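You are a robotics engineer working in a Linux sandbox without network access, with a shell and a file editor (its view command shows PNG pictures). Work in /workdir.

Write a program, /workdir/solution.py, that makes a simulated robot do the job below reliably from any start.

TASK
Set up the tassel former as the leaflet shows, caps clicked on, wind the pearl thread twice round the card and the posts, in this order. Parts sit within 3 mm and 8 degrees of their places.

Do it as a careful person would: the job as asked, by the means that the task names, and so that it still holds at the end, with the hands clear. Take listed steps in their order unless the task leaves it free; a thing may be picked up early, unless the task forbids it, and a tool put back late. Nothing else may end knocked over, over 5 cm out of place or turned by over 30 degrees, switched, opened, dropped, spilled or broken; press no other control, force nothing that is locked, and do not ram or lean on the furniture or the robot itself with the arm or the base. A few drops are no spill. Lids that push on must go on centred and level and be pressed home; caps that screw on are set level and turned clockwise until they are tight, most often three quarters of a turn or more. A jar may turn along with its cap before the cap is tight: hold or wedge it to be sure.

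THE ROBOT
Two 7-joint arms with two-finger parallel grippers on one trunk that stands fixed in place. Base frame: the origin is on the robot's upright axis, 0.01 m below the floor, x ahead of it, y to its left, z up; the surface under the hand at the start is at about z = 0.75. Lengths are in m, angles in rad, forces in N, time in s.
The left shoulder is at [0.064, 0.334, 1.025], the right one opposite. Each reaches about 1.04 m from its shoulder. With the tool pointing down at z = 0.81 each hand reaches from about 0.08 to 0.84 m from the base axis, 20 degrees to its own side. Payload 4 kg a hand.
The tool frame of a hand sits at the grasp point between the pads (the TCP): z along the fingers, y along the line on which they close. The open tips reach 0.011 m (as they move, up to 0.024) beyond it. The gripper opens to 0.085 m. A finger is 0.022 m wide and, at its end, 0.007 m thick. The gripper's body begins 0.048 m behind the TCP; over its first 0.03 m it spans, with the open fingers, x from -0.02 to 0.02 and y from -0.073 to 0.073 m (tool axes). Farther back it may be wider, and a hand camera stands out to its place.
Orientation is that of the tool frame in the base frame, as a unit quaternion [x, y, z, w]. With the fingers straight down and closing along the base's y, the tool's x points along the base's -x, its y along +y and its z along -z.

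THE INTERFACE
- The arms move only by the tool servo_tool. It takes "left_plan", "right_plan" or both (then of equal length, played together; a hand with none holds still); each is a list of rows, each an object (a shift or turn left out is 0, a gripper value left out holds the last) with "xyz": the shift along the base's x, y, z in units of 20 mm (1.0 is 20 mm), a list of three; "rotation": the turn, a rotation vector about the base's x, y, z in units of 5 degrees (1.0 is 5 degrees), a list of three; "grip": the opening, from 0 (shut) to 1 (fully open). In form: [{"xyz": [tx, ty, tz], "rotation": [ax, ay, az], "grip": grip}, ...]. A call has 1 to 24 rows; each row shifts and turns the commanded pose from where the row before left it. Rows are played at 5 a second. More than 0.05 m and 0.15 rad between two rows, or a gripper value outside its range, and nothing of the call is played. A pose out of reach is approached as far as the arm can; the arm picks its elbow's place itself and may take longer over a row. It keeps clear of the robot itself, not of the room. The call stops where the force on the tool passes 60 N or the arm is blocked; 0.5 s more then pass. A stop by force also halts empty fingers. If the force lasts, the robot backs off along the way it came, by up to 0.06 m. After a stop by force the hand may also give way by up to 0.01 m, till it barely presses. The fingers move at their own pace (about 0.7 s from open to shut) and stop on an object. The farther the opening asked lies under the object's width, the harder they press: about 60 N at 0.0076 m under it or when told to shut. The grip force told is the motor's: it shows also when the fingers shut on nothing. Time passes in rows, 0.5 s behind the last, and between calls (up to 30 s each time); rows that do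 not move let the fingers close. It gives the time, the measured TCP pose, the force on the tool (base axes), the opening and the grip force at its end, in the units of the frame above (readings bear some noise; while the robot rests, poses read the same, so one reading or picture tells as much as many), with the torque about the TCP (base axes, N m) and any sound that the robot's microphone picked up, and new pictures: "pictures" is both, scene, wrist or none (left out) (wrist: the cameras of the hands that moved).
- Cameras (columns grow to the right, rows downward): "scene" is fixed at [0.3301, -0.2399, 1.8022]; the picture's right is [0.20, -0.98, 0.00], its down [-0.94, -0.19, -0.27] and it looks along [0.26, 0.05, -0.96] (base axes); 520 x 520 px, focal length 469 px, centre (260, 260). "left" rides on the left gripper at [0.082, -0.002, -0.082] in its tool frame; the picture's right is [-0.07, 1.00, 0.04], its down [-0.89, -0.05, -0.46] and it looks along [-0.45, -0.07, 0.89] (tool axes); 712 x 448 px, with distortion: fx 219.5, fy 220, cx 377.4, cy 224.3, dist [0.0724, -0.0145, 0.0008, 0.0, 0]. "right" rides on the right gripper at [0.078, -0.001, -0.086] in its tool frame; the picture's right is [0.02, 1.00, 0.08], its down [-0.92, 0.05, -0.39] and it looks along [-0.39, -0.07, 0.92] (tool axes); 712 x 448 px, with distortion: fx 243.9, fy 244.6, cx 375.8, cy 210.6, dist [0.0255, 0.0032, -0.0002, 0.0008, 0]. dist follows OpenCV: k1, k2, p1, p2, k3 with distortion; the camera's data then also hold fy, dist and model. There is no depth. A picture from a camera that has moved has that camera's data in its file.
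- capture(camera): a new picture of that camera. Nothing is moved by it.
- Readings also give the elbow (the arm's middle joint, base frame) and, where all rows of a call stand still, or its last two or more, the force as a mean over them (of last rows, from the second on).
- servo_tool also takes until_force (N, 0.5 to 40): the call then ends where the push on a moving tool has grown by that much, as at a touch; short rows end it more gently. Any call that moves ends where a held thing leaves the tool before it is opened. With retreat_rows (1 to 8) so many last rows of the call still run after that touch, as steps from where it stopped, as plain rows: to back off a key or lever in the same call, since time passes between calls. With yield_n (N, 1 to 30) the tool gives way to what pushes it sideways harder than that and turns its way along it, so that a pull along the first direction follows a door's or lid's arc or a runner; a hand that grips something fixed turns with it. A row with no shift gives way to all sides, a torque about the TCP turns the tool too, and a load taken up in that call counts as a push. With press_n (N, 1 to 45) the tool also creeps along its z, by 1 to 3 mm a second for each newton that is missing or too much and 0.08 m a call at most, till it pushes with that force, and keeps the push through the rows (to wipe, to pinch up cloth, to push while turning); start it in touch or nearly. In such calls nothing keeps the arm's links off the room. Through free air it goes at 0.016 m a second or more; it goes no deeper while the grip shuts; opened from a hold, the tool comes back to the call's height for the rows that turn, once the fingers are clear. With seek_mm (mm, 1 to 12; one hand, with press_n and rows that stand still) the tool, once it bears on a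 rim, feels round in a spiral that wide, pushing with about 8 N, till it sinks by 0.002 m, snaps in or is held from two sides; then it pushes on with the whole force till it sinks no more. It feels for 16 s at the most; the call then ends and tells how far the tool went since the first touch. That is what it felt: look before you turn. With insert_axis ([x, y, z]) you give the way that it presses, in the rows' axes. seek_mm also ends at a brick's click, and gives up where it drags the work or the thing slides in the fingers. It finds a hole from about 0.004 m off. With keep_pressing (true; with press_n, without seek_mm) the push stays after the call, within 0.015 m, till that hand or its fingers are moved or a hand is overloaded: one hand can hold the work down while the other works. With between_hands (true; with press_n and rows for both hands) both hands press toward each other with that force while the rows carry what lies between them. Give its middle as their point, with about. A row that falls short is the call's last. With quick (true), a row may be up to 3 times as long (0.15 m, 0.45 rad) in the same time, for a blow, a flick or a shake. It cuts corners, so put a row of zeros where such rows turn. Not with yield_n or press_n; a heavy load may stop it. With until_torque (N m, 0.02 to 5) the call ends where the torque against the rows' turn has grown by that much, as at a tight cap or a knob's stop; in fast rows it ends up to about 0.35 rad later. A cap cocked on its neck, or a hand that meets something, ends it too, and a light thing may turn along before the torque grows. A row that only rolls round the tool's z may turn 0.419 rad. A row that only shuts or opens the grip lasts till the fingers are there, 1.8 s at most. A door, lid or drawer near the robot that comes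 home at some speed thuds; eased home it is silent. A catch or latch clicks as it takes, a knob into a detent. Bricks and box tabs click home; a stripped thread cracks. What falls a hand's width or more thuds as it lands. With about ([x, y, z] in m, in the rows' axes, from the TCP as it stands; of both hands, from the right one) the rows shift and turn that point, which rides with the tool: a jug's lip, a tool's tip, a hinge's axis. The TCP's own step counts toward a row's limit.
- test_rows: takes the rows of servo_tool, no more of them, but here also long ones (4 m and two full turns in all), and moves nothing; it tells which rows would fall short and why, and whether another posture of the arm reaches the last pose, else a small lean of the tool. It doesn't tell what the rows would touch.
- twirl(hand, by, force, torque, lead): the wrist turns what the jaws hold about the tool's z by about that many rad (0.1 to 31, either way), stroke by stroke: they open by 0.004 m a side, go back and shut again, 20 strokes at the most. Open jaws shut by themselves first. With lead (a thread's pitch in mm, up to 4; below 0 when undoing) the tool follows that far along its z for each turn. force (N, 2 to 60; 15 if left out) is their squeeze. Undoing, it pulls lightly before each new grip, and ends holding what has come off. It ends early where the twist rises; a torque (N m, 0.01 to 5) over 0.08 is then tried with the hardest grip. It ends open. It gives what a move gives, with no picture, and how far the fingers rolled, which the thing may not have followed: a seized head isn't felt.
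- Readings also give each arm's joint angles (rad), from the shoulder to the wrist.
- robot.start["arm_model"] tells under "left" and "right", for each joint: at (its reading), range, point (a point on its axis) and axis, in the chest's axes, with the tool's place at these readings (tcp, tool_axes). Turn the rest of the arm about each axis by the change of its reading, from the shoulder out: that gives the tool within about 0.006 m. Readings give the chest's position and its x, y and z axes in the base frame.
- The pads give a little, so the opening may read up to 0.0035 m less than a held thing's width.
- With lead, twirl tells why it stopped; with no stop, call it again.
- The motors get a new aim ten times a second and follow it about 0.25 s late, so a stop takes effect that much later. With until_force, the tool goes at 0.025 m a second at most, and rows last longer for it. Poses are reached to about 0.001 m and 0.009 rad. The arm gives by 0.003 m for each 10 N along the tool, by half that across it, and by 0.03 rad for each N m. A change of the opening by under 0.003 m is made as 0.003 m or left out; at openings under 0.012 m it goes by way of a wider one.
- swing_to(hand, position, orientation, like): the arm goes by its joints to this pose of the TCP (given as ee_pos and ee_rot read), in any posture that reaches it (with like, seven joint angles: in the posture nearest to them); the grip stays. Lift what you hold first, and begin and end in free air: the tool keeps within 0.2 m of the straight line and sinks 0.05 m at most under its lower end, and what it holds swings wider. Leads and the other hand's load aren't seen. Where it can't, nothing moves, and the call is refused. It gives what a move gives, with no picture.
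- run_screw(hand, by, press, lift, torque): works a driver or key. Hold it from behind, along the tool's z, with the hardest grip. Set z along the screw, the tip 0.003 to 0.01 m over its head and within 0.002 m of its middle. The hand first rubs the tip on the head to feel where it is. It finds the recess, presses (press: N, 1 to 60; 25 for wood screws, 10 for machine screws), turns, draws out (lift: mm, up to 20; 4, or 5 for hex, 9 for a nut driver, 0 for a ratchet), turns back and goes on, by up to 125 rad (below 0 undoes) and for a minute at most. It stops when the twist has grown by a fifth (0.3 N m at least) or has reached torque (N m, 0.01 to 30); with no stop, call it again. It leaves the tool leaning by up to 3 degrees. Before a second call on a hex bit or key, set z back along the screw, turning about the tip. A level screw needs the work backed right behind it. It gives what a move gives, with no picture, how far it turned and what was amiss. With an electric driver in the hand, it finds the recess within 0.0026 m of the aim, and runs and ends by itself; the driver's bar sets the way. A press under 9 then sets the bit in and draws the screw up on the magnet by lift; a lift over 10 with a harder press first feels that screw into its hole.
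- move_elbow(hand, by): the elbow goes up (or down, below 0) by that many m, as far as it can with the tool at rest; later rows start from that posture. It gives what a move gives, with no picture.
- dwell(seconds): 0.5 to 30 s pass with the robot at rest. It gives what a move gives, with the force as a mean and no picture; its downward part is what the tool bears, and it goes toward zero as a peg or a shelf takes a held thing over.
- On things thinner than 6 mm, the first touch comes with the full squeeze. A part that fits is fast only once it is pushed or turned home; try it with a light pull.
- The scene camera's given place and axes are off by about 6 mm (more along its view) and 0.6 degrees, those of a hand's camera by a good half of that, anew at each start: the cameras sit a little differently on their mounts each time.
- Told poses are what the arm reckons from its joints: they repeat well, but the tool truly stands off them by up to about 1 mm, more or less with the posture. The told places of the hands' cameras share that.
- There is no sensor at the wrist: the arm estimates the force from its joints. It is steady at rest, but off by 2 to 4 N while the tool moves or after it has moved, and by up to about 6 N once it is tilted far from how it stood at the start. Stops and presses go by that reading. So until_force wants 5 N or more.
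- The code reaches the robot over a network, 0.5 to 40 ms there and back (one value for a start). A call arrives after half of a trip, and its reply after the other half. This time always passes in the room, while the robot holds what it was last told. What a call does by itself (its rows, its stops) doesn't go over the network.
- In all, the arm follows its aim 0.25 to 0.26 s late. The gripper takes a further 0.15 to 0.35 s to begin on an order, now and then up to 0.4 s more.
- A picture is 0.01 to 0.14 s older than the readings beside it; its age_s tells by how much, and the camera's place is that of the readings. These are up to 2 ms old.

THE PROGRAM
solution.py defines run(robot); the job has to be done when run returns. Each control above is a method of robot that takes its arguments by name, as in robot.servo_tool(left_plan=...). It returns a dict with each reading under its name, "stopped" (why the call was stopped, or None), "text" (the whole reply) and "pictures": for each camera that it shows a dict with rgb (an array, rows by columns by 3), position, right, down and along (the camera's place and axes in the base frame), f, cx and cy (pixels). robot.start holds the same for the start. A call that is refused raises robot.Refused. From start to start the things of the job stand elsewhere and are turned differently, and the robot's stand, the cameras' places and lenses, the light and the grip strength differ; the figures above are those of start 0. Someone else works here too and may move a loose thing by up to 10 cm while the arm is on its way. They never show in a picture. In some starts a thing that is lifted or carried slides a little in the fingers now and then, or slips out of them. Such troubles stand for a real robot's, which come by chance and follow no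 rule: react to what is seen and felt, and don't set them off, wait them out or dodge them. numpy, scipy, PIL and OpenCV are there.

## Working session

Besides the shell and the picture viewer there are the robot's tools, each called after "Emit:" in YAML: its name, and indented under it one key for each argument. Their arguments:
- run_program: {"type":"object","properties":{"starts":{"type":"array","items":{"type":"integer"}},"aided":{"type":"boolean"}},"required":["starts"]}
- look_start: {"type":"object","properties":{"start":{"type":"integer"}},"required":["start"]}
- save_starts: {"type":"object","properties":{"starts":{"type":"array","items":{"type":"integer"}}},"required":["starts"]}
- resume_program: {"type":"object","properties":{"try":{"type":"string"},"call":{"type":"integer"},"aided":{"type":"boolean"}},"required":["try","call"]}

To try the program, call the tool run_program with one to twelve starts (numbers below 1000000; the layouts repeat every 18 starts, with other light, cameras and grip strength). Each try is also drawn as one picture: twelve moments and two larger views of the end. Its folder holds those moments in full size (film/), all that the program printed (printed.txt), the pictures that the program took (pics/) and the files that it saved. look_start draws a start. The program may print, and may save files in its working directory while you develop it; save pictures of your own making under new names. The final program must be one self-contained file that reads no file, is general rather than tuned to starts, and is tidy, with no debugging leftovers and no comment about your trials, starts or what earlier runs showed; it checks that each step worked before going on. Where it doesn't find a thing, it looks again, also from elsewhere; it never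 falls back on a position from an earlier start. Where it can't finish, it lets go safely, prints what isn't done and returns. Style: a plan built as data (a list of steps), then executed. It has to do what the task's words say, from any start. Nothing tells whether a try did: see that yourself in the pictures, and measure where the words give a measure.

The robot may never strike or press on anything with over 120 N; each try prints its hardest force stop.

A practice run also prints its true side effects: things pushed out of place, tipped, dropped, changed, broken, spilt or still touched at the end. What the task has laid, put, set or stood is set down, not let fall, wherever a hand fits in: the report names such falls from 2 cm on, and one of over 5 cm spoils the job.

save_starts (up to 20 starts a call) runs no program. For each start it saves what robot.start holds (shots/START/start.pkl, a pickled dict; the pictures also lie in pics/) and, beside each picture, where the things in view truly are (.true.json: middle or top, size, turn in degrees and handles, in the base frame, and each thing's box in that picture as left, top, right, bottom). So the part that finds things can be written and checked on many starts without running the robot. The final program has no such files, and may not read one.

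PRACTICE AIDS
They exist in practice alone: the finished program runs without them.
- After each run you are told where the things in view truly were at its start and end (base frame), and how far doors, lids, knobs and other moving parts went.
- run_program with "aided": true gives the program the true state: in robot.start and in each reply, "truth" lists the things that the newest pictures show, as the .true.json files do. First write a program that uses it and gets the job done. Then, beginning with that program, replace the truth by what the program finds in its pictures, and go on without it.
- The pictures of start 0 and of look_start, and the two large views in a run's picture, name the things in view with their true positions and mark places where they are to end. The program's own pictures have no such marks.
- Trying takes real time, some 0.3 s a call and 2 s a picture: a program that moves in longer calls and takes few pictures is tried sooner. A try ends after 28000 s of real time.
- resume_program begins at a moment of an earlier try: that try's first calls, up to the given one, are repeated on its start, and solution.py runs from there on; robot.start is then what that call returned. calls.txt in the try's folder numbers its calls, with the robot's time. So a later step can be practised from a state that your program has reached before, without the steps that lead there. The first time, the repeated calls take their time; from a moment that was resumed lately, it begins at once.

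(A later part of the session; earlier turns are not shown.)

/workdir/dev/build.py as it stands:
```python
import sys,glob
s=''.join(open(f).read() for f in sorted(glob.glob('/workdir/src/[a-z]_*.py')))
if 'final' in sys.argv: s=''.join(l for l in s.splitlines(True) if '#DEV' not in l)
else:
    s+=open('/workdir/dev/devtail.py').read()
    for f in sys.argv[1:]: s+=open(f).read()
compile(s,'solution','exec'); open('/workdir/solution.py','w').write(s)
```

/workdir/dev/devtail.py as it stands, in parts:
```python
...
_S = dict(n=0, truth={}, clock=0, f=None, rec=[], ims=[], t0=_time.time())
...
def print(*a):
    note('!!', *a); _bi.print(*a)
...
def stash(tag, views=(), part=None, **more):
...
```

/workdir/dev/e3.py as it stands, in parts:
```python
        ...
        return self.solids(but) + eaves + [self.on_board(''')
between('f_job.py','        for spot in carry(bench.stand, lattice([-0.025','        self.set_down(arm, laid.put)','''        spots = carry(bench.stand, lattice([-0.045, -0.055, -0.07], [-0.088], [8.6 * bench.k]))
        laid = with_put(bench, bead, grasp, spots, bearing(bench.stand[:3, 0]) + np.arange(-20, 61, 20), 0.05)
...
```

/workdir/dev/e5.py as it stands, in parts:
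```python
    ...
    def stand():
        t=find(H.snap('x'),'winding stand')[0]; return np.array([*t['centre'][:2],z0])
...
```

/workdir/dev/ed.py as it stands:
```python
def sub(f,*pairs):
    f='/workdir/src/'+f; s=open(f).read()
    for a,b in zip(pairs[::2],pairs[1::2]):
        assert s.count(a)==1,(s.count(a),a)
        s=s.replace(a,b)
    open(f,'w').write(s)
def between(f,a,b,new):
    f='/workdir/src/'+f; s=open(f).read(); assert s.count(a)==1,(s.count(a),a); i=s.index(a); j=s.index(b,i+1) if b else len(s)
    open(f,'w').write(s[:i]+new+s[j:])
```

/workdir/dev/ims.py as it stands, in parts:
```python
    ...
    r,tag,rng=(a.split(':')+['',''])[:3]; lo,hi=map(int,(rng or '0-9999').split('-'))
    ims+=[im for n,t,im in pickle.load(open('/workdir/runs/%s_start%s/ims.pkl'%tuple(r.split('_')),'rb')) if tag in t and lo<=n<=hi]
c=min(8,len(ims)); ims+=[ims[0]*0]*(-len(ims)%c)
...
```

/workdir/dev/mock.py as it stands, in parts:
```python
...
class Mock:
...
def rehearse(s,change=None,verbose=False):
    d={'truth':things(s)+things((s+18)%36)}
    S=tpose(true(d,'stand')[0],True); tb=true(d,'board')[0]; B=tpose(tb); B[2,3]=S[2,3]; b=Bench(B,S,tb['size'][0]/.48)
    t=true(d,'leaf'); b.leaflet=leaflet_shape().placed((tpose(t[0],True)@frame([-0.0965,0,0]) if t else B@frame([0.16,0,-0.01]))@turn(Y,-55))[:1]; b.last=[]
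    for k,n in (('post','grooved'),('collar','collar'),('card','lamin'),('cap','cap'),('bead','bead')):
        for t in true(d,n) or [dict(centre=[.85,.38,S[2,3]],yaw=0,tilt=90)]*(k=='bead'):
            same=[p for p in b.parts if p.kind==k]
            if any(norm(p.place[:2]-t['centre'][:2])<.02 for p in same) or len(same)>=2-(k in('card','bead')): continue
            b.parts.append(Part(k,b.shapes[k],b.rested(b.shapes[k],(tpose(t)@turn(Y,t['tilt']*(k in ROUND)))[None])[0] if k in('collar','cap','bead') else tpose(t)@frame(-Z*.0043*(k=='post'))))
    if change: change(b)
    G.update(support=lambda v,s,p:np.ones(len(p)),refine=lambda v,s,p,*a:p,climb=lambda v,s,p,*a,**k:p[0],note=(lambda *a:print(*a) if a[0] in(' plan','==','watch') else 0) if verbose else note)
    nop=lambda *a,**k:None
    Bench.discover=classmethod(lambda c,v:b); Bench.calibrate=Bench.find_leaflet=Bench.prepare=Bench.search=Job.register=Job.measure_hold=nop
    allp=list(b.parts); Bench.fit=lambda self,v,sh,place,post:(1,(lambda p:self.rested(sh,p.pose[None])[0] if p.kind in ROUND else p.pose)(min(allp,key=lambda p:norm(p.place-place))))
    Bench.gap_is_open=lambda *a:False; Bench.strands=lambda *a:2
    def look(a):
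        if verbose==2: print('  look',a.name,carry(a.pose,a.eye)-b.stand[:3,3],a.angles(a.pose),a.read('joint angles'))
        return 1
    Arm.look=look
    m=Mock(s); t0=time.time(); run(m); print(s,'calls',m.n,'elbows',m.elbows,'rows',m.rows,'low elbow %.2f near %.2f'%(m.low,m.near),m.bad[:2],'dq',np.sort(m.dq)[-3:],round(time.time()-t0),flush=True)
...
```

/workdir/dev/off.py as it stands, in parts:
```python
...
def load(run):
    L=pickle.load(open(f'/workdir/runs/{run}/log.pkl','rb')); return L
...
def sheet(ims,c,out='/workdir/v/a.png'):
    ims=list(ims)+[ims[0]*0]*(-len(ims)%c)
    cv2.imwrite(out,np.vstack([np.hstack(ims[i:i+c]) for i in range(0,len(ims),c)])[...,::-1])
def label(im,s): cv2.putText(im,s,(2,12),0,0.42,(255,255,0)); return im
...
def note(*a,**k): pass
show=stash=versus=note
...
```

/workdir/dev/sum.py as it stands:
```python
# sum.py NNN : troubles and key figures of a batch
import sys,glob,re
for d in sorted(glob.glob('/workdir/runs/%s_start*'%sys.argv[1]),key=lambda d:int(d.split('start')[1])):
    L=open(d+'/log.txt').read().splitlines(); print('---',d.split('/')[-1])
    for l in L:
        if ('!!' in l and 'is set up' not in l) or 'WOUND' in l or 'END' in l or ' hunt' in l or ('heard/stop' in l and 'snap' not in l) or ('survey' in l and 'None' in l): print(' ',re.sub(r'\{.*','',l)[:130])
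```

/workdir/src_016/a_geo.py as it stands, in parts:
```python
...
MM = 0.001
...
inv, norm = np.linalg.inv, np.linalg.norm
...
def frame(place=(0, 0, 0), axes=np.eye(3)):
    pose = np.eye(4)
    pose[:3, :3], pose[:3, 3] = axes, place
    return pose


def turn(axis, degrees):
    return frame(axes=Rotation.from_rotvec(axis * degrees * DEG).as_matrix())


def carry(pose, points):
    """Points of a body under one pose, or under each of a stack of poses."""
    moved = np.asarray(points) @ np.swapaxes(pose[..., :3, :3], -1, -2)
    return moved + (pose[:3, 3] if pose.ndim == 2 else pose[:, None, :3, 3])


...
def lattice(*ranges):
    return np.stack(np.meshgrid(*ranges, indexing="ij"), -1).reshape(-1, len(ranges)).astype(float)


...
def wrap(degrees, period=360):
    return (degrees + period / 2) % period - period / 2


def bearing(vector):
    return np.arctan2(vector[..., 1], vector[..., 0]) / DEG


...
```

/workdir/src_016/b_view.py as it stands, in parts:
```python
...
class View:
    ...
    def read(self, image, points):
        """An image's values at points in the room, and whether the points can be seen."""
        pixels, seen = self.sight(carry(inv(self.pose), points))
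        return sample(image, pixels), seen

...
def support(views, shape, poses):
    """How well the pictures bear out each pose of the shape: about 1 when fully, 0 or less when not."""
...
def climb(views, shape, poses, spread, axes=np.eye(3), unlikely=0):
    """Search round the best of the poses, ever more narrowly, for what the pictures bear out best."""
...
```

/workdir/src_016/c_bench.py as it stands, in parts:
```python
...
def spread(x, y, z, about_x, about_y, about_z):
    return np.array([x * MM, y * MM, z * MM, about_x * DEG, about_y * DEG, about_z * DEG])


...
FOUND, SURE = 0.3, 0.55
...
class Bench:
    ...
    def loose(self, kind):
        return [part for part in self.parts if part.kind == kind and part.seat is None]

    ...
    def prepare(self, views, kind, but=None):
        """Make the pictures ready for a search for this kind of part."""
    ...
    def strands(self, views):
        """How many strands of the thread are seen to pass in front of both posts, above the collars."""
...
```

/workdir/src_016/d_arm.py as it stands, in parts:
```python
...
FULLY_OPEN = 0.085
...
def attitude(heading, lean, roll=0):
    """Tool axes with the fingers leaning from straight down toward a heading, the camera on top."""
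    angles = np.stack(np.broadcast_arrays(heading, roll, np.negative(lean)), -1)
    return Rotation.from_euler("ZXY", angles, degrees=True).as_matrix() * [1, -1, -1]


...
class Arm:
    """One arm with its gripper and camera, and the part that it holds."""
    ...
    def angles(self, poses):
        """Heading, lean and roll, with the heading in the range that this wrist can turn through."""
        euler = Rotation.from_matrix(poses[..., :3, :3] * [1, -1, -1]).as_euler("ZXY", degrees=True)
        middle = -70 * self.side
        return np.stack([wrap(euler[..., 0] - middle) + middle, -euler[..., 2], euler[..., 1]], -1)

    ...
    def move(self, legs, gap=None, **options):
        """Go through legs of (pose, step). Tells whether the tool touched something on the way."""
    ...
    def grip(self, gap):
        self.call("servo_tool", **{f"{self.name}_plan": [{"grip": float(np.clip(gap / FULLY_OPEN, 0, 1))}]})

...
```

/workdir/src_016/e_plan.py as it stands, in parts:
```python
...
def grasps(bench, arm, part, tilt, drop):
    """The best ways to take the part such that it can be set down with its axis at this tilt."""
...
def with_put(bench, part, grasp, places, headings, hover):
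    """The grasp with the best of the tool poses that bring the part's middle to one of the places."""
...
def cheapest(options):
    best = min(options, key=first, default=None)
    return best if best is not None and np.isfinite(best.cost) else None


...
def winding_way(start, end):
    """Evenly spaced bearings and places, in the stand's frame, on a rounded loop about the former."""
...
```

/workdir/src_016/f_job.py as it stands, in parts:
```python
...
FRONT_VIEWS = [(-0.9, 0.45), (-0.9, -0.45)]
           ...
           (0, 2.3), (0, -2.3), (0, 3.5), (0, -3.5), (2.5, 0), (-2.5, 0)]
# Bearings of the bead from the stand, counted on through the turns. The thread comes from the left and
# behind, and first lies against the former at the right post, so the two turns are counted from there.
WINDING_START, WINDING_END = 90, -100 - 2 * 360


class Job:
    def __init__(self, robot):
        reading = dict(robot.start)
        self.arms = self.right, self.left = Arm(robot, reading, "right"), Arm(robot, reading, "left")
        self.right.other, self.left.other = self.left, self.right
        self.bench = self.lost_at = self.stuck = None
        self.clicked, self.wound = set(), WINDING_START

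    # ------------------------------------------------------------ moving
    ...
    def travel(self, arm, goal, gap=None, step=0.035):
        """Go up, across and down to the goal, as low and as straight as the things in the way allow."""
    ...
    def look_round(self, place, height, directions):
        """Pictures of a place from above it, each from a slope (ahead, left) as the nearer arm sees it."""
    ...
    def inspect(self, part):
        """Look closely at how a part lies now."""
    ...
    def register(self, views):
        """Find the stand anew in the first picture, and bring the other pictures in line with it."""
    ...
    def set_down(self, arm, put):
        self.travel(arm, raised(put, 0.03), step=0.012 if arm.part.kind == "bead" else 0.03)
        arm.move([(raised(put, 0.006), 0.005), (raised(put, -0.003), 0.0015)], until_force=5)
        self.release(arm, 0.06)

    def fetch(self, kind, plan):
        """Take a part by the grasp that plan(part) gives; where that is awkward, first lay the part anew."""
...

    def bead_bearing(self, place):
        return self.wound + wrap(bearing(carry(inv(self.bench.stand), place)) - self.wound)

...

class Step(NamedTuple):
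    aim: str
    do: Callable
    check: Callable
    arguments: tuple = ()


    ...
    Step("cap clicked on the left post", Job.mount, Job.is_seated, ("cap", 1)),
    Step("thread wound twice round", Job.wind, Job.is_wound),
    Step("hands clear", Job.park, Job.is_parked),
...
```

View /workdir/v/a.png

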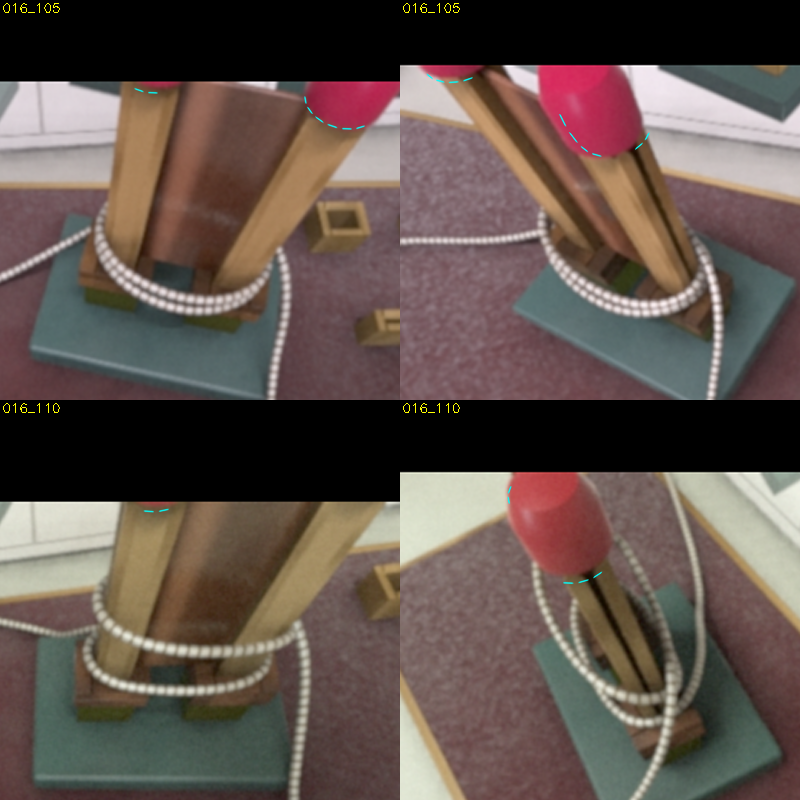

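```bash
cd /workdir/dev && cat > e4.py <<'E'
from ed import *
between('f_job.py','# Bearings of the bead from the stand','class Job','''# Bearings of the bead from the stand, counted on through the turns. The thread comes from the left and
# behind; it has made two full turns when it runs on in that direction, to the right and a little forward.
WINDING_START, WINDING_END = 90, -90 - 2 * 360


''')
between('f_job.py','    def bead_bearing(self, place):','class Step','''    def bead_bearing(self, bead):
        return self.wound + wrap(bearing(carry(inv(self.bench.stand), bead.place)) - self.wound)

    def bead_is_round(self):
        return any(self.bead_bearing(bead) < WINDING_END + 20 for bead in self.bench.loose("bead"))

    def wind(self):
        """Lead the bead clockwise round the former at the card's height, and lay it down beside it."""
        bench, arm = self.bench, self.right
        if self.bead_is_round():
            return
        grasp = self.fetch("bead", lambda bead: cheapest(grasps(bench, arm, bead, 0, 0)))
        bead, axes = arm.part, attitude(bearing(bench.stand[:3, 0]), 25)
        self.wound = self.bead_bearing(bead)
        bearings, places = winding_way(self.wound, min(self.wound - 1, WINDING_END))
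        self.travel(arm, frame(carry(bench.stand, places[0]) - axes @ arm.hold[:3, 3], axes), step=0.012)
        self.register([arm.look()])
        poses = [frame(place - axes @ arm.hold[:3, 3], axes) for place in carry(bench.stand, places)]
        for start in range(1, len(poses), 12):
            self.wound = bearings[start:start + 12].mean()
            arm.move([(pose, 0.02) for pose in poses[start:start + 12]])
            note(" wind", self.wound, arm.gap / MM, arm.read("ft_force"))  #DEV
        self.wound = bearings[-1]
        for end in (104, 112, 120, 128):
            onward = frame(bench.stand[:3, 3], bench.board[:3, :3]) @ turn(Z, -end)
            spots = carry(onward, lattice([0.092, 0.1, 0.108], [0], [8.6 * bench.k]))
            laid = with_put(bench, bead, grasp._replace(cost=0, end_lean=38), spots, range(0, 91, 15), 0.05)
            if laid.cost < 1.3:
                break
        note(" lay", end, laid.cost, (inv(bench.stand) @ laid.put)[:3, 3], arm.angles(laid.put))  #DEV
        self.set_down(arm, laid.put)

    def is_wound(self):
        """Look whether the bead lies beyond the second turn, the thread crosses the card and the caps are on."""
        bench = self.bench
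        if not self.bead_is_round():
            return False
        self.inspect(bench.loose("bead")[0])
        views = self.look_round(carry(bench.stand, 0.065 * Z), 0.14, FRONT_VIEWS)
        tops = self.look_round(carry(bench.stand, 0.13 * Z), 0.14, FRONT_VIEWS[:1])
        stash("wound", views + tops)  #DEV
        self.register(views + tops)
        show("wound", views + tops, bench.shapes["stand"], bench.stand, lift=0.05)  #DEV
        caps = []
        for cap in (part for part in bench.parts if part.kind == "cap" and part.seat is not None):
            bench.prepare(tops, "cap", cap)
            pose = climb(tops, cap.shape, cap.pose[None], spread(1, 1, 1, 1, 1, 1))
            caps.append(support(tops, cap.shape, pose[None])[0])
        note(" WOUND", self.bead_bearing(bench.loose("bead")[0]), caps, bench.strands(views), bench.last)  #DEV
        return self.bead_is_round() and bench.strands(views) > 0 and min(caps) > FOUND


''')
sub('f_job.py','"thread wound twice round"','"thread wound twice round the finished former"')
E
python3 e4.py; sed -i "s/a\[0\] in(' plan','==','watch')/a[0] in os.environ.get('N',' plan,==,watch').split(',')/" mock.py; (N=' lay' V=1 python3 mock.py 0 1 2 3 4 5 6 7 8 > /tmp/m0 2>&1 & N=' lay' V=1 python3 mock.py 9 10 11 12 13 14 15 16 17 > /tmp/m1 2>&1; wait); cat /tmp/m0 /tmp/m1 | grep -v -E 'is set up|\[\] dq' | cut -c1-200; grep -h 'slipped' ../runs/01[3-6]_*/log.txt | sed 's/.*: //' | sort | uniq -c
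```

```text
 lay 112 0.8527579323385395 [-0.04 -0.1   0.03] [15. 38.  0.]
 lay 104 0.9091055045280247 [-0.01 -0.1   0.03] [ 0. 38.  0.]
 lay 104 0.5725736879899268 [-0.02 -0.11  0.03] [ 0. 38.  0.]
 lay 104 1.03592406248837 [-0.04 -0.1   0.03] [ 0. 38.  0.]
 lay 104 0.7424663340338787 [-0.06 -0.09  0.03] [15. 38.  0.]
 lay 104 0.6040314798337943 [-0.02 -0.1   0.03] [ 0. 38.  0.]
 lay 104 0.9287834015354721 [-0.03 -0.1   0.03] [ 0. 38.  0.]
 lay 112 0.5507882306443173 [-0.06 -0.09  0.03] [ 0. 38.  0.]
 lay 104 0.8553005642666637 [-0.04 -0.11  0.03] [30. 38.  0.]
 lay 104 0.9908490486844519 [-0.05 -0.1   0.03] [30. 38.  0.]
 lay 104 0.6798867898170952 [-0.01 -0.11  0.03] [ 0. 38.  0.]
 lay 104 0.5710899308865454 [-0.06 -0.09  0.03] [ 0. 38.  0.]
 lay 112 0.5752156252707892 [-0.05 -0.1   0.03] [ 0. 38.  0.]
 lay 104 0.4724806984505449 [-0.05 -0.1   0.03] [15. 38.  0.]
 lay 104 0.8640436273518871 [-0.04 -0.1   0.03] [ 0. 38.  0.]
 lay 104 0.7509673341101386 [-0.01 -0.1   0.03] [ 0. 38.  0.]
 lay 104 0.5323901974136969 [-0.03 -0.11  0.03] [ 0. 38.  0.]
 lay 104 0.5474565533305338 [-0.06 -0.09  0.03] [ 0. 38.  0.]
      5 the cap slipped out of the fingers
      2 the card slipped out of the fingers
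      4 the collar slipped out of the fingers
```

```bash
cd /workdir/dev && cat > mkdrop.py <<'E'
import pickle,sys
T=eval(sys.argv[1])
key=lambda s:tuple(round(float(x),4) for x in pickle.load(open(f'/workdir/shots/{s}/start.pkl','rb'))['pictures']['scene']['position'])
open('drop.py','w').write('''
_DROPS = %r
_call = Arm.call
def _call2(arm, control, **kw):
    if 'drop' not in _S: _S['drop'] = _DROPS.get(tuple(round(float(x), 4) for x in arm.robot.start['pictures']['scene']['position'])); _S['way'] = 0
    d, rows = _S['drop'], kw.get(arm.name + '_plan')
    if d and rows and arm.part and arm.part.kind == d[0] and 'until_force' not in kw and sum(p.kind == d[0] and p.seat is not None for p in _S['job'].bench.parts) == d[1]:
        for i, row in enumerate(rows):
            _S['way'] += norm(row.get('xyz', [0])) * 0.02
            if _S['way'] > d[2]:
                _S['drop'] = None; _call(arm, control, **{arm.name + '_plan': rows[:i + 1]})
                print('TEST: fingers opened on purpose at', arm.pose[:3, 3].round(3)); arm.grip(arm.width + 0.014)
                return _call(arm, control, **{arm.name + '_plan': [{'grip': max(arm.width - 0.004, 0) / FULLY_OPEN}]})
    return _call(arm, control, **kw)
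Arm.call = _call2
''' % {key(s):v for s,v in T.items()})
E
python3 mkdrop.py "{19:('post',0,.07),20:('post',1,.14),21:('post',0,.17),22:('post',1,.04),24:('bead',0,.1),26:('bead',0,.75),28:('bead',0,1.2),30:('card',0,.12),31:('post',1,.25)}" && head -c 300 drop.py && python3 build.py drop.py
```

```text
_DROPS = {(0.0088, -0.6943, 1.0642): ('post', 0, 0.07), (0.1929, 0.0607, 2.138): ('post', 1, 0.14), (0.3131, -0.0207, 1.8048): ('post', 0, 0.17), (0.4297, -0.2023, 1.7403): ('post', 1, 0.04), (0.4002, -0.2227, 1.7596): ('bead', 0, 0.1), (0.0931, -0.4405, 2.2308): ('bead', 0, 0.75), (0.283, -0.0473,
```

Emit:
run_program:
  starts: [19,20,21,22,24,26,28,30,31]
  aided: true

```text
start 19: the program ran to its end; ended at 830 s after 354 calls; force stops 0; side effects: none; picture: runs/017_start19/film.png
truly, at the start (base frame, m): grooved post middle [0.658, -0.304, 0.817], turned 89.0 degrees; post collar middle [0.469, -0.103, 0.762], turned -141.0 degrees; grooved post middle [0.657, -0.365, 0.817], turned 89.0 degrees; post collar middle [0.498, -0.017, 0.765], turned -135.0 degrees; laminate former card middle [0.588, -0.334, 0.797], turned -91.0 degrees; red post cap middle [0.494, -0.185, 0.768], turned 175.0 degrees; red post cap middle [0.689, -0.389, 0.768], turned 150.0 degrees; pearl thread middle [0.681, 0.241, 0.754]; card top [0.62, -0.15, 0.834], turned 75.0 degrees; winding stand middle [0.613, -0.177, 0.776], turned -105.0 degrees; maroon winding board middle [0.593, -0.174, 0.763], turned -91.0 degrees; teal end bead middle [0.597, 0.329, 0.759], turned 97.0 degrees; pink kurti middle [0.606, -0.708, 0.782], its own corners (two of the hem, then the upper outer ends) [[0.602, -0.628, 0.751], [0.61, -0.701, 0.751], [0.507, -0.756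, 0.751], [0.683, -0.654, 0.751]], the middle of its top edge [0.582, -0.791, 0.755], 20% lying open; former leaflet middle [0.857, -0.201, 0.882], turned -94.0 degrees; reel holder middle [0.812, 0.184, 0.773], turned -83.0 degrees
truly, at the end (base frame, m): grooved post middle [0.62, -0.15, 0.832], turned 75.0 degrees; post collar middle [0.62, -0.15, 0.799], turned 75.0 degrees; grooved post middle [0.606, -0.204, 0.832], turned 75.0 degrees; post collar middle [0.605, -0.205, 0.799], turned -105.0 degrees; laminate former card middle [0.612, -0.177, 0.843], turned -105.0 degrees; red post cap middle [0.606, -0.204, 0.891], turned -136.0 degrees; red post cap middle [0.62, -0.15, 0.89], turned -142.0 degrees; pearl thread middle [0.645, -0.06, 0.784]; card top [0.62, -0.15, 0.834], turned 75.0 degrees; teal end bead middle [0.568, -0.298, 0.767], turned -65.0 degrees; pink kurti middle [0.606, -0.708, 0.782], its own corners (two of the hem, then the upper outer ends) [[0.602, -0.628, 0.751], [0.61, -0.701, 0.751], [0.507, -0.756, 0.751], [0.683, -0.654, 0.751]], the middle of its top edge [0.582, -0.791, 0.755], 20% lying open; winding stand middle [0.613, -0.177, 0.776], turned -105.0 degrees; maroon winding board middle [0.593, -0.174, 0.763], turned -91.0 degrees; reel holder middle [0.812, 0.184, 0.773], turned -83.0 degrees
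TEST: fingers opened on purpose at [ 0.658 -0.258  0.898]
right post in its socket: the post slipped out of the fingers
The former is set up and the thread is wound twice round it.

start 20: the program ran to its end; ended at 766 s after 312 calls; force stops 0; side effects: none; picture: runs/017_start20/film.png
truly, at the start (base frame, m): grooved post middle [0.673, -0.264, 0.8], turned 86.0 degrees; post collar middle [0.58, 0.04, 0.749], turned 84.0 degrees; grooved post middle [0.669, -0.325, 0.8], turned 86.0 degrees; post collar middle [0.487, -0.022, 0.739], turned -68.0 degrees; laminate former card middle [0.602, -0.29, 0.781], turned -94.0 degrees; red post cap middle [0.531, -0.11, 0.751], turned 33.0 degrees; red post cap middle [0.525, -0.412, 0.742], turned 81.0 degrees; pearl thread middle [0.761, 0.244, 0.737]; card top [0.631, -0.083, 0.817], turned 79.0 degrees; yellow thumb nut middle [0.722, -0.345, 1.39], turned 86.0 degrees; yellow thumb nut middle [0.726, -0.286, 1.39], turned 86.0 degrees; yellow thumb nut middle [0.718, -0.405, 1.39], turned 86.0 degrees; winding stand middle [0.625, -0.11, 0.76], turned -101.0 degrees; maroon winding board middle [0.616, -0.133, 0.747], turned -94.0 degrees; teal end bead middle [0.657, 0.332, 0.743], turned 125.0 degrees; twister crank middle [0.734, -0.164, 1.401], turned -94.0 degrees
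truly, at the end (base frame, m): grooved post middle [0.62, -0.137, 0.815], turned 79.0 degrees; post collar middle [0.62, -0.138, 0.783], turned 79.0 degrees; grooved post middle [0.631, -0.083, 0.815], turned 79.0 degrees; post collar middle [0.631, -0.083, 0.783], turned -101.0 degrees; laminate former card middle [0.625, -0.11, 0.826], turned -101.0 degrees; red post cap middle [0.62, -0.137, 0.873], turned 112.0 degrees; red post cap middle [0.631, -0.083, 0.873], turned 129.0 degrees; pearl thread middle [0.701, -0.035, 0.767]; card top [0.631, -0.083, 0.817], turned 79.0 degrees; pink kurti middle [0.599, -0.666, 0.765], its own corners (two of the hem, then the upper outer ends) [[0.599, -0.586, 0.735], [0.603, -0.659, 0.735], [0.497, -0.708, 0.735], [0.679, -0.616, 0.735]], the middle of its top edge [0.57, -0.748, 0.739], 20% lying open; teal end bead middle [0.561, -0.237, 0.751], turned -100.0 degrees; maroon winding board middle [0.616, -0.133, 0.747], turned -94.0 degrees
TEST: fingers opened on purpose at [ 0.711 -0.219  0.881]
left post in its socket: the post slipped out of the fingers
The former is set up and the thread is wound twice round it.

start 21: the program ran to its end; ended at 747 s after 302 calls; force stops 0; side effects: none; picture: runs/017_start21/film.png
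truly, at the start (base frame, m): grooved post middle [0.669, -0.257, 0.801], turned 85.0 degrees; post collar middle [0.499, 0.167, 0.739], turned 23.0 degrees; grooved post middle [0.684, -0.296, 0.801], turned 92.0 degrees; post collar middle [0.515, -0.059, 0.749], turned 172.0 degrees; laminate former card middle [0.613, -0.268, 0.781], turned -88.0 degrees; red post cap middle [0.629, -0.348, 0.742], turned -136.0 degrees; red post cap middle [0.538, -0.332, 0.751], turned 15.0 degrees; pearl thread middle [0.704, 0.316, 0.737]; card top [0.613, -0.091, 0.817], turned 94.0 degrees
truly, at the end (base frame, m): grooved post middle [0.618, -0.147, 0.816], turned 94.0 degrees; post collar middle [0.618, -0.147, 0.783], turned -86.0 degrees; grooved post middle [0.613, -0.091, 0.816], turned 94.0 degrees; post collar middle [0.614, -0.091, 0.783], turned 94.0 degrees; laminate former card middle [0.615, -0.119, 0.827], turned -86.0 degrees; red post cap middle [0.613, -0.091, 0.875], turned 27.0 degrees; red post cap middle [0.618, -0.147, 0.875], turned 112.0 degrees; pearl thread middle [0.684, -0.031, 0.767]; card top [0.613, -0.091, 0.817], turned 94.0 degrees; teal end bead middle [0.576, -0.247, 0.75], turned -74.0 degrees; pink kurti middle [0.65, -0.64, 0.765], its own corners (two of the hem, then the upper outer ends) [[0.642, -0.561, 0.735], [0.653, -0.633, 0.735], [0.554, -0.693, 0.734], [0.724, -0.582, 0.734]], the middle of its top edge [0.63, -0.724, 0.738], 20% lying open; reel holder middle [0.812, 0.24, 0.756], turned -92.0 degrees; winding stand middle [0.615, -0.119, 0.76], turned -86.0 degrees
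TEST: fingers opened on purpose at [ 0.611 -0.148  0.891]
right post in its socket: the post slipped out of the fingers
right post in its socket: the left arm did not get where it should
The former is set up and the thread is wound twice round it.

start 22: the program ran to its end; ended at 691 s after 296 calls; force stops 0; side effects: none; picture: runs/017_start22/film.png
truly, at the start (base frame, m): grooved post middle [0.78, -0.223, 0.81], turned 94.0 degrees; post collar middle [0.668, 0.103, 0.756], turned 102.0 degrees; grooved post middle [0.763, -0.299, 0.81], turned 77.0 degrees; post collar middle [0.619, -0.188, 0.756], turned -172.0 degrees; laminate former card middle [0.71, -0.261, 0.79], turned -86.0 degrees; red post cap middle [0.568, -0.143, 0.749], turned -53.0 degrees; red post cap middle [0.638, -0.115, 0.759], turned -67.0 degrees; pearl thread middle [0.779, 0.268, 0.744]; card top [0.707, -0.051, 0.827], turned 108.0 degrees; teal end bead middle [0.671, 0.353, 0.75], turned 85.0 degrees; winding stand middle [0.716, -0.079, 0.768], turned -72.0 degrees; maroon winding board middle [0.701, -0.096, 0.754], turned -86.0 degrees
truly, at the end (base frame, m): grooved post middle [0.725, -0.106, 0.825], turned 108.0 degrees; post collar middle [0.725, -0.106, 0.792], turned 108.0 degrees; grooved post middle [0.707, -0.051, 0.825], turned 108.0 degrees; post collar middle [0.707, -0.051, 0.792], turned 108.0 degrees; laminate former card middle [0.716, -0.079, 0.837], turned -72.0 degrees; red post cap middle [0.707, -0.051, 0.886], turned -45.0 degrees; red post cap middle [0.725, -0.105, 0.886], turned -54.0 degrees; pearl thread middle [0.757, 0.005, 0.776]; card top [0.707, -0.051, 0.827], turned 108.0 degrees; pink kurti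 middle [0.761, -0.626, 0.772], its own corners (two of the hem, then the upper outer ends) [[0.751, -0.548, 0.742], [0.765, -0.619, 0.742], [0.667, -0.683, 0.741], [0.834, -0.566, 0.741]], the middle of its top edge [0.745, -0.712, 0.745], 20% lying open; teal end bead middle [0.643, -0.165, 0.758], turned 179.0 degrees
TEST: fingers opened on purpose at [ 0.757 -0.297  0.902]
left post in its socket: the post slipped out of the fingers
The former is set up and the thread is wound twice round it.

start 24: the program ran to its end; ended at 708 s after 303 calls; force stops 0; side effects: none; picture: runs/017_start24/film.png
truly, at the start (base frame, m): grooved post middle [0.704, -0.286, 0.806], turned 74.0 degrees; post collar middle [0.678, 0.093, 0.751], turned 139.0 degrees; grooved post middle [0.727, -0.344, 0.806], turned 89.0 degrees; post collar middle [0.53, -0.288, 0.75], turned -67.0 degrees; laminate former card middle [0.658, -0.312, 0.787], turned -91.0 degrees; red post cap middle [0.595, -0.183, 0.757], turned 62.0 degrees; red post cap middle [0.686, -0.405, 0.748], turned 171.0 degrees; pearl thread middle [0.726, 0.164, 0.743]; card top [0.688, -0.124, 0.823], turned 88.0 degrees; maroon winding board middle [0.665, -0.151, 0.752], turned -91.0 degrees; winding stand middle [0.687, -0.152, 0.766], turned -92.0 degrees; teal end bead middle [0.634, 0.253, 0.749], turned 129.0 degrees; pink kurti middle [0.671, -0.685, 0.771], its own corners (two of the hem, then the upper outer ends) [[0.668, -0.605, 0.741], [0.675, -0.678, 0.74], [0.571, -0.732, 0.74], [0.749, -0.632, 0.74]], the middle of its top edge [0.646, -0.768, 0.744], 20% lying open
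truly, at the end (base frame, m): grooved post middle [0.686, -0.18, 0.822], turned 88.0 degrees; post collar middle [0.685, -0.181, 0.789], turned 88.0 degrees; grooved post middle [0.688, -0.124, 0.822], turned 87.0 degrees; post collar middle [0.688, -0.124, 0.789], turned -93.0 degrees; laminate former card middle [0.686, -0.152, 0.833], turned -92.0 degrees; red post cap middle [0.686, -0.179, 0.881], turned 145.0 degrees; red post cap middle [0.688, -0.124, 0.88], turned 153.0 degrees; pearl thread middle [0.731, -0.045, 0.776]; card top [0.688, -0.124, 0.823], turned 88.0 degrees; teal end bead middle [0.66, -0.252, 0.757], turned 176.0 degrees; pink kurti middle [0.671, -0.685, 0.771], its own corners (two of the hem, then the upper outer ends) [[0.668, -0.605, 0.741], [0.675, -0.678, 0.74], [0.571, -0.732, 0.74], [0.749, -0.632, 0.74]], the middle of its top edge [0.646, -0.768, 0.744], 20% lying open; maroon winding board middle [0.665, -0.151, 0.752], turned -91.0 degrees; winding stand middle [0.687, -0.152, 0.766], turned -92.0 degrees
TEST: fingers opened on purpose at [0.64  0.18  0.818]
thread wound twice round the finished former: the bead slipped out of the fingers
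The former is set up and the thread is wound twice round it.

start 26: the program ran to its end; ended at 1177 s after 497 calls; force stops 0; side effects: none; picture: runs/017_start26/film.png
truly, at the start (base frame, m): grooved post middle [0.708, -0.287, 0.816], turned 89.0 degrees; post collar middle [0.576, 0.067, 0.762], turned -109.0 degrees; grooved post middle [0.711, -0.351, 0.816], turned 92.0 degrees; post collar middle [0.511, -0.232, 0.76], turned -75.0 degrees; laminate former card middle [0.637, -0.322, 0.796], turned -88.0 degrees; red post cap middle [0.526, -0.348, 0.765], turned 157.0 degrees; red post cap middle [0.527, -0.141, 0.765], turned -152.0 degrees; pearl thread middle [0.727, 0.212, 0.751]; card top [0.625, -0.129, 0.833], turned 94.0 degrees; winding stand middle [0.626, -0.159, 0.774], turned -86.0 degrees; teal end bead middle [0.631, 0.262, 0.756], turned -157.0 degrees; maroon winding board middle [0.634, -0.156, 0.76], turned -88.0 degrees; pink kurti middle [0.675, -0.688, 0.778], its own corners (two of the hem, then the upper outer ends) [[0.667, -0.609, 0.748], [0.678, -0.681, 0.747], [0.578, -0.741, 0.747], [0.749, -0.63, 0.747]], the middle of its top edge [0.655, -0.773, 0.751], 20% lying open
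truly, at the end (base frame, m): grooved post middle [0.63, -0.188, 0.832], turned 94.0 degrees; post collar middle [0.63, -0.188, 0.798], turned -87.0 degrees; grooved post middle [0.626, -0.13, 0.832], turned 94.0 degrees; post collar middle [0.627, -0.13, 0.798], turned -86.0 degrees; laminate former card middle [0.628, -0.159, 0.843], turned -86.0 degrees; red post cap middle [0.626, -0.13, 0.893], turned -93.0 degrees; red post cap middle [0.63, -0.187, 0.893], turned -28.0 degrees; pearl thread middle [0.683, -0.061, 0.782]; card top [0.626, -0.13, 0.833], turned 94.0 degrees; teal end bead middle [0.573, -0.287, 0.764], turned -113.0 degrees; pink kurti middle [0.675, -0.688, 0.778], its own corners (two of the hem, then the upper outer ends) [[0.667, -0.609, 0.748], [0.678, -0.681, 0.747], [0.578, -0.741, 0.747], [0.749, -0.63, 0.747]], the middle of its top edge [0.655, -0.773, 0.751], 20% lying open; winding stand middle [0.628, -0.159, 0.774], turned -86.0 degrees; maroon winding board middle [0.636, -0.156, 0.76], turned -88.0 degrees
collar on the left post: the collar slipped out of the fingers
cap clicked on the right post: the cap slipped out of the fingers
cap clicked on the right post: the cap slipped out of the fingers
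cap clicked on the right post: the fingers cannot get at the cap
TEST: fingers opened on purpose at [ 0.588 -0.197  0.882]
thread wound twice round the finished former: the bead slipped out of the fingers
The former is set up and the thread is wound twice round it.

start 28: the program ran to its end; ended at 820 s after 351 calls; force stops 0; side effects: none; picture: runs/017_start28/film.png
truly, at the start (base frame, m): grooved post middle [0.674, -0.28, 0.818], turned 87.0 degrees; post collar middle [0.514, -0.087, 0.765], turned 91.0 degrees; grooved post middle [0.651, -0.337, 0.818], turned 85.0 degrees; post collar middle [0.532, -0.202, 0.765], turned 154.0 degrees; laminate former card middle [0.601, -0.308, 0.798], turned -93.0 degrees; red post cap middle [0.493, -0.262, 0.768], turned 125.0 degrees; red post cap middle [0.516, -0.411, 0.758], turned -171.0 degrees; pearl thread middle [0.733, 0.293, 0.755]; card top [0.624, -0.099, 0.835], turned 73.0 degrees; winding stand middle [0.615, -0.127, 0.777], turned -107.0 degrees; maroon winding board middle [0.613, -0.145, 0.763], turned -93.0 degrees; pink kurti middle [0.603, -0.678, 0.781], its own corners (two of the hem, then the upper outer ends) [[0.603, -0.599, 0.751], [0.607, -0.671, 0.751], [0.502, -0.722, 0.75], [0.683, -0.628, 0.75]], the middle of its top edge [0.576, -0.761, 0.754], 20% lying open
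truly, at the end (base frame, m): grooved post middle [0.624, -0.099, 0.833], turned 73.0 degrees; post collar middle [0.607, -0.154, 0.8], turned 73.0 degrees; grooved post middle [0.607, -0.154, 0.833], turned 73.0 degrees; post collar middle [0.624, -0.099, 0.8], turned 73.0 degrees; laminate former card middle [0.616, -0.126, 0.845], turned -107.0 degrees; red post cap middle [0.607, -0.154, 0.893], turned 147.0 degrees; red post cap middle [0.624, -0.099, 0.893], turned -127.0 degrees; pearl thread middle [0.685, -0.028, 0.772]; card top [0.624, -0.099, 0.835], turned 73.0 degrees; pink kurti middle [0.603, -0.678, 0.781], its own corners (two of the hem, then the upper outer ends) [[0.603, -0.599, 0.751], [0.607, -0.671, 0.751], [0.502, -0.722, 0.75], [0.683, -0.628, 0.75]], the middle of its top edge [0.576, -0.761, 0.754], 20% lying open; teal end bead middle [0.665, -0.179, 0.767], turned -62.0 degrees; maroon winding board middle [0.613, -0.145, 0.763], turned -93.0 degrees; winding stand middle [0.615, -0.127, 0.777], turned -107.0 degrees; reel holder middle [0.811, 0.198, 0.772], turned -107.0 degrees
TEST: fingers opened on purpose at [ 0.687 -0.149  0.888]
thread wound twice round the finished former: the bead slipped out of the fingers
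thread wound twice round the finished former: the stand is not where it was
thread wound twice round the finished former: the stand is not where it was
thread wound twice round the finished former: the fingers met something on their way to the bead
thread wound twice round the finished former: the fingers met something on their way to the bead
thread wound twice round the finished former: the fingers met something on their way to the bead
Not done: thread wound twice round the finished former

start 30: the program ran to its end; ended at 732 s after 307 calls; force stops 0; side effects: none; picture: runs/017_start30/film.png
truly, at the start (base frame, m): grooved post middle [0.767, -0.305, 0.806], turned 84.0 degrees; post collar middle [0.663, 0.121, 0.743], turned -15.0 degrees; grooved post middle [0.761, -0.368, 0.806], turned 84.0 degrees; post collar middle [0.621, -0.155, 0.753], turned -46.0 degrees; laminate former card middle [0.692, -0.329, 0.786], turned -96.0 degrees; red post cap middle [0.751, -0.425, 0.746], turned 146.0 degrees; red post cap middle [0.629, -0.328, 0.756], turned -111.0 degrees; pearl thread middle [0.927, 0.275, 0.74]; card top [0.719, -0.158, 0.823], turned 86.0 degrees; winding stand middle [0.716, -0.187, 0.764], turned -94.0 degrees; maroon winding board middle [0.713, -0.166, 0.751], turned -96.0 degrees; pink kurti middle [0.677, -0.698, 0.769], its own corners (two of the hem, then the upper outer ends) [[0.68, -0.619, 0.738], [0.681, -0.691, 0.738], [0.574, -0.737, 0.738], [0.759, -0.651, 0.738]], the middle of its top edge [0.645, -0.779, 0.742], 20% lying open
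truly, at the end (base frame, m): grooved post middle [0.714, -0.216, 0.822], turned 86.0 degrees; post collar middle [0.719, -0.159, 0.788], turned -95.0 degrees; grooved post middle [0.719, -0.159, 0.822], turned 86.0 degrees; post collar middle [0.714, -0.217, 0.788], turned -95.0 degrees; laminate former card middle [0.716, -0.187, 0.833], turned -94.0 degrees; red post cap middle [0.719, -0.159, 0.882], turned 151.0 degrees; red post cap middle [0.714, -0.216, 0.882], turned -74.0 degrees; pearl thread middle [0.791, -0.078, 0.772]; card top [0.719, -0.158, 0.823], turned 86.0 degrees; teal end bead middle [0.685, -0.265, 0.754], turned 79.0 degrees; pink kurti middle [0.677, -0.698, 0.769], its own corners (two of the hem, then the upper outer ends) [[0.68, -0.619, 0.738], [0.681, -0.691, 0.738], [0.574, -0.737, 0.738], [0.759, -0.651, 0.738]], the middle of its top edge [0.645, -0.779, 0.742], 20% lying open; winding stand middle [0.717, -0.187, 0.764], turned -94.0 degrees
TEST: fingers opened on purpose at [ 0.693 -0.334  0.962]
card in the grooves: the card slipped out of the fingers
The former is set up and the thread is wound twice round it.

start 31: the program ran to its end; ended at 655 s after 276 calls; force stops 0; side effects: none; picture: runs/017_start31/film.png
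truly, at the start (base frame, m): grooved post middle [0.76, -0.289, 0.816], turned 92.0 degrees; post collar middle [0.549, -0.053, 0.758], turned 48.0 degrees; grooved post middle [0.738, -0.36, 0.816], turned 93.0 degrees; post collar middle [0.59, -0.201, 0.762], turned 51.0 degrees; laminate former card middle [0.69, -0.324, 0.796], turned -88.0 degrees; red post cap middle [0.663, -0.268, 0.765], turned -108.0 degrees; red post cap middle [0.562, -0.308, 0.756], turned -57.0 degrees; pearl thread middle [0.813, 0.227, 0.751]; card top [0.672, -0.117, 0.833], turned 99.0 degrees; winding stand middle [0.677, -0.146, 0.774], turned -81.0 degrees; maroon winding board middle [0.688, -0.16, 0.76], turned -88.0 degrees; teal end bead middle [0.663, 0.279, 0.756], turned 108.0 degrees
truly, at the end (base frame, m): grooved post middle [0.672, -0.118, 0.831], turned 100.0 degrees; post collar middle [0.672, -0.118, 0.798], turned -81.0 degrees; grooved post middle [0.682, -0.174, 0.831], turned 99.0 degrees; post collar middle [0.682, -0.175, 0.798], turned 99.0 degrees; laminate former card middle [0.677, -0.146, 0.842], turned -80.0 degrees; red post cap middle [0.682, -0.173, 0.891], turned -88.0 degrees; red post cap middle [0.672, -0.118, 0.891], turned -45.0 degrees; pearl thread middle [0.753, -0.036, 0.782]; card top [0.672, -0.117, 0.833], turned 99.0 degrees; teal end bead middle [0.657, -0.246, 0.764], turned -155.0 degrees; pink kurti middle [0.724, -0.692, 0.779], its own corners (two of the hem, then the upper outer ends) [[0.717, -0.613, 0.748], [0.727, -0.685, 0.748], [0.627, -0.744, 0.748], [0.799, -0.635, 0.748]], the middle of its top edge [0.703, -0.777, 0.752], 20% lying open; winding stand middle [0.677, -0.146, 0.774], turned -81.0 degrees; maroon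 winding board middle [0.688, -0.16, 0.76], turned -88.0 degrees
TEST: fingers opened on purpose at [ 0.666 -0.12   0.916]
left post in its socket: the post slipped out of the fingers
The former is set up and the thread is wound twice round it.
```

```bash
cd /workdir && python3 dev/build.py && python3 dev/sum.py 017 | grep -E 'WOUND|hunt|---|heard' | cut -c1-140; grep -A14 'TEST' runs/017_start19/log.txt | cut -c1-130; echo; grep -A8 'TEST' runs/017_start21/log.txt | cut -c1-130; echo;  grep -A30 'TEST' runs/017_start28/log.txt | cut -c1-130; grep -B6 -A8 'cannot get at' runs/017_start26/log.txt | cut -c1-130; grep -h ' lay' runs/017_*/log.txt
```

```text
--- 017_start19
  #86 hunt post [0.75 0.70 0.06 -0.04 -0.07 -0.08] <-0.5 0.2 -0.5 y1 t0/0>
  #352  WOUND -816.3 [0.85 0.95] 3 
--- 017_start20
  #87 hunt post [0.79 0.63 0.12 0.02 -0.04 -0.04] <0.3 -0.4 -0.1 y-3 t0/0>
  #310  WOUND -826.0 [0.95 0.99] 3 
--- 017_start21
  #54    heard/stop None stopped in row 1 (right hand): the held thing left the tool;
  #300  WOUND -832.3 [0.85 0.94] 2 
--- 017_start22
  #80 hunt post [0.74 0.44 0.19 0.16 -0.02 -0.07] <0.1 0.3 -1.7 y-1 t0/0>
  #295  WOUND -868.1 [0.95 0.97] 2 
--- 017_start24
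  #262 hunt bead [0.97 0.82] <-1.0 -2.4 -1.3 y-0 t95/113>
  #302  WOUND -823.0 [0.92 0.94] 2 
--- 017_start26
  #136    heard/stop thud stopped in row 13 (left hand): the held thing left the tool;
  #150 hunt collar [0.78 0.69 0.24 0.17 0.17 0.14] <0.2 -0.1 -0.2 y0 t0/0>
  #229    heard/stop thud stopped in row 13 (right hand): the held thing left the tool
  #251    heard/stop thud stopped in row 7 (right hand): the held thing left the tool;
  #267 hunt cap [0.86 0.92 0.78 0.85 0.74 0.67] <-0.0 1.8 -0.3 y0 t89/90>
  #361 hunt cap [0.73 0.60 0.57 0.62 0.62 0.58] <-0.0 -0.6 -0.4 y-0 t98/90>
  #449 hunt bead [0.91 0.77 -0.23] <0.6 0.7 -0.3 y-0 t95/113>
  #495  WOUND -837.6 [0.85 0.89] 2 
--- 017_start28
  #285 hunt bead [0.94 0.86] <0.1 0.1 -0.2 y-0 t91/113>
--- 017_start30
  #147    heard/stop thud None
  #160 hunt card [0.46 0.39 0.14 0.13 0.05 0.01] <0.4 -0.5 -0.1 y-1 t0/1>
  #306  WOUND -827.9 [0.99 0.98] 2 
--- 017_start31
  #275  WOUND -830.9 [0.93 0.97] 2 
#47 !! TEST: fingers opened on purpose at [0.66 -0.26 0.90]
#49 !! right post in its socket: the post slipped out of the fingers
#56  register <-0.4 -0.4 -0.4 y0 t0/0> [0.85 0.78]
#56  SEATED post <-61.3 55.3 16.2 y-12 t2/0> [-1.46 1.00 1.84] [-0.09]
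#60 inspect post [0.95] <0.5 -0.3 -0.1 y0 t0/0>
#60  plan True right 0.13 [-0.86 30.0 -0.07] 29.7 31.1 0
#62  over <0.5 -0.2 -0.1 y0 t0/0> [0.33]
#64  gap 17.2 17.1 [0.20 -0.62 -0.90]
#68 watch [-0.09 0.16 0.25] [-50.1 49.8 -0.10] 0.54
#69  register <-0.5 -0.1 -0.3 y0 t0/0> [0.68 0.77]
#69  held [-0.36 -0.02 0.21] [0.29 -0.47 0.38] <-0.0 -0.2 -0.0 y0 t1/1> [0.41 0.64]
#71  lower [0 0] 6 left 0.37 entry 19.0 [0.17 0.41] [0.70 -1.70 1.10]
#80  register <-0.3 -0.2 -0.3 y0 t0/0> [0.84 0.77]
#80  SEATED post <0.6 0.1 -0.2 y1 t0/0> [0.14 -0.26 0.25] [0.81]
#80 == left post in its socket

#51 !! TEST: fingers opened on purpose at [0.61 -0.15 0.89]
#53 !! right post in its socket: the post slipped out of the fingers
#54    heard/stop None stopped in row 1 (right hand): the held thing left the tool;
#54 !! right post in its socket: the left arm did not get where it should
#61  register <0.1 -0.3 -1.2 y0 t0/0> [0.87 0.65]
#61  SEATED post <0.4 0.3 -0.5 y-0 t0/0> [0.02 -0.05 0.67] [1.00]
#61 == left post in its socket
#65 inspect post [0.92] <-0.1 -0.2 -1.0 y1 t0/0>
#65  plan True right 0.20 [2.7 30.0 0.04] 29.8 31.2 0

#276 !! TEST: fingers opened on purpose at [0.69 -0.15 0.89]
#278 !! thread wound twice round the finished former: the bead slipped out of the fingers
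#285 hunt bead [0.94 0.86] <0.1 0.1 -0.2 y-0 t91/113>
#289 inspect bead [0.85] <0.7 0.5 0.3 y-0 t87/113>
#289  plan True right 3.1 [-26.0 5.0 0.00] 5.0 31.6 0
#291  over <0.7 0.4 0.3 y-0 t87/113> [0.82]
#293  gap 16.4 17.6 [0.02 -0.16 0.18]
#296  register <0.2 0.3 -0.5 y0 t0/0> [0.13]
#296 !! thread wound twice round the finished former: the stand is not where it was
#304 inspect bead [0.97] <0.6 0.2 -0.5 y0 t85/40>
#308 inspect bead [0.99] <0.6 0.4 0.1 y0 t91/40>
#308  plan True right 0.53 [21.9 20.0 0.00] 20.0 31.6 0
#310  over <0.6 0.3 0.1 y0 t91/40> [0.94]
#312  gap 17.0 17.6 [-0.23 0.41 0.27]
#315  register <-0.1 -0.2 -0.5 y0 t0/0> [0.14]
#315 !! thread wound twice round the finished former: the stand is not where it was
#323 inspect bead [0.80] <0.6 0.6 -0.2 y-0 t96/113>
#327 inspect bead [0.87] <1.1 1.7 -1.3 y-0 t92/113>
#327  plan True right 2.7 [-19.0 5.0 0.00] 5.0 31.6 0
#329  over <0.9 1.1 -0.7 y-0 t92/113> [0.52]
#330 !! thread wound twice round the finished former: the fingers met something on their way to the bead
#336 inspect bead [0.89] <0.9 0.9 -0.6 y-0 t93/113>
#336  plan True right 2.8 [-26.5 5.0 0.00] 5.0 31.6 0
#338  over <0.7 0.5 -0.4 y-0 t93/113> [0.70]
#339 !! thread wound twice round the finished former: the fingers met something on their way to the bead
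#345 inspect bead [0.89] <1.1 1.4 -1.0 y0 t99/113>
#345  plan True right 3.3 [-19.4 5.0 0.00] 5.0 31.6 0
#347  over <0.9 0.9 -0.6 y0 t99/113> [0.56]
#348 !! thread wound twice round the finished former: the fingers met something on their way to the bead
#351 !! Not done: thread wound twice round the finished former
#351 END clock 819.9 cpu 144.7 wall 1288.7
#251    heard/stop thud stopped in row 7 (right hand): the held thing left the tool;
#251 !! cap clicked on the right post: the cap slipped out of the fingers
#258  register <0.7 0.0 -1.0 y-0 t0/0> [0.66 0.67]
#258  SEATED cap <77.1 -77.4 123.9 y-0 t0/90> [-0.47 0.99 0.23] [-0.38]
#267 hunt cap [0.86 0.92 0.78 0.85 0.74 0.67] <-0.0 1.8 -0.3 y0 t89/90>
#274 inspect cap [0.61 0.91 0.54 0.57 0.54] <-0.4 0.8 0.2 y0 t92/90>
#274 !! cap clicked on the right post: the fingers cannot get at the cap
#281  register <0.9 0.1 -1.0 y-0 t0/0> [0.65 0.68]
#281  SEATED cap <77.3 -78.7 124.9 y-0 t1/90> [-0.52 -0.33 1.15] [-0.35]
#288 inspect cap [0.63 0.88 0.46 0.52 0.52] <-0.3 0.6 0.7 y0 t89/90>
#288  plan False left 7.2 [-101.9 -15.0 15.0] 73.9 30.8 0
#291  over <-0.6 0.3 0.7 y0 t89/90> [0.89]
#293  gap 22.8 23.8 [-0.17 -0.48 0.38]
#315 inspect cap [0.98 0.83 0.78 0.84 0.83] <0.1 0.3 0.0 y0 t2/0>
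#315  plan True right 0.82 [-16.8 15.0 1.23] 17.1 37.8 0
#326  lay 104 0.89 [0.00 -0.11 0.03] [90.0 38.0 0.00]
#282  lay 104 0.83 [-0.01 -0.11 0.03] [90.0 38.0 0.00]
#275  lay 104 0.99 [-0.03 -0.10 0.03] [90.0 38.0 0.00]
#276  lay 104 0.85 [-0.05 -0.10 0.03] [90.0 38.0 0.00]
#288  lay 104 0.71 [-0.03 -0.10 0.03] [15.0 38.0 0.00]
#469  lay 104 0.29 [-0.03 -0.11 0.03] [90.0 38.0 0.00]
#290  lay 104 0.75 [-0.02 -0.10 0.03] [90.0 38.0 0.00]
#261  lay 104 0.48 [-0.05 -0.10 0.03] [15.0 38.0 0.00]
```

```bash
cd /workdir/dev && cat > wv.py <<'E'
from off import *
ims=[]
for d in sorted(glob.glob('/workdir/runs/%s_*'%sys.argv[1])):
    run=d.split('/')[-1].replace('start','')
    I=[im for n,t,im in pickle.load(open(d+'/ims.pkl','rb')) if t=='wound'][-3:]
    ims+=[label(cv2.rectangle(im.copy(),(0,0),(90,14),(0,0,0),-1),run) for im in I]
sheet(ims,6)
E
python3 wv.py 017
```

```text
(no output)
```

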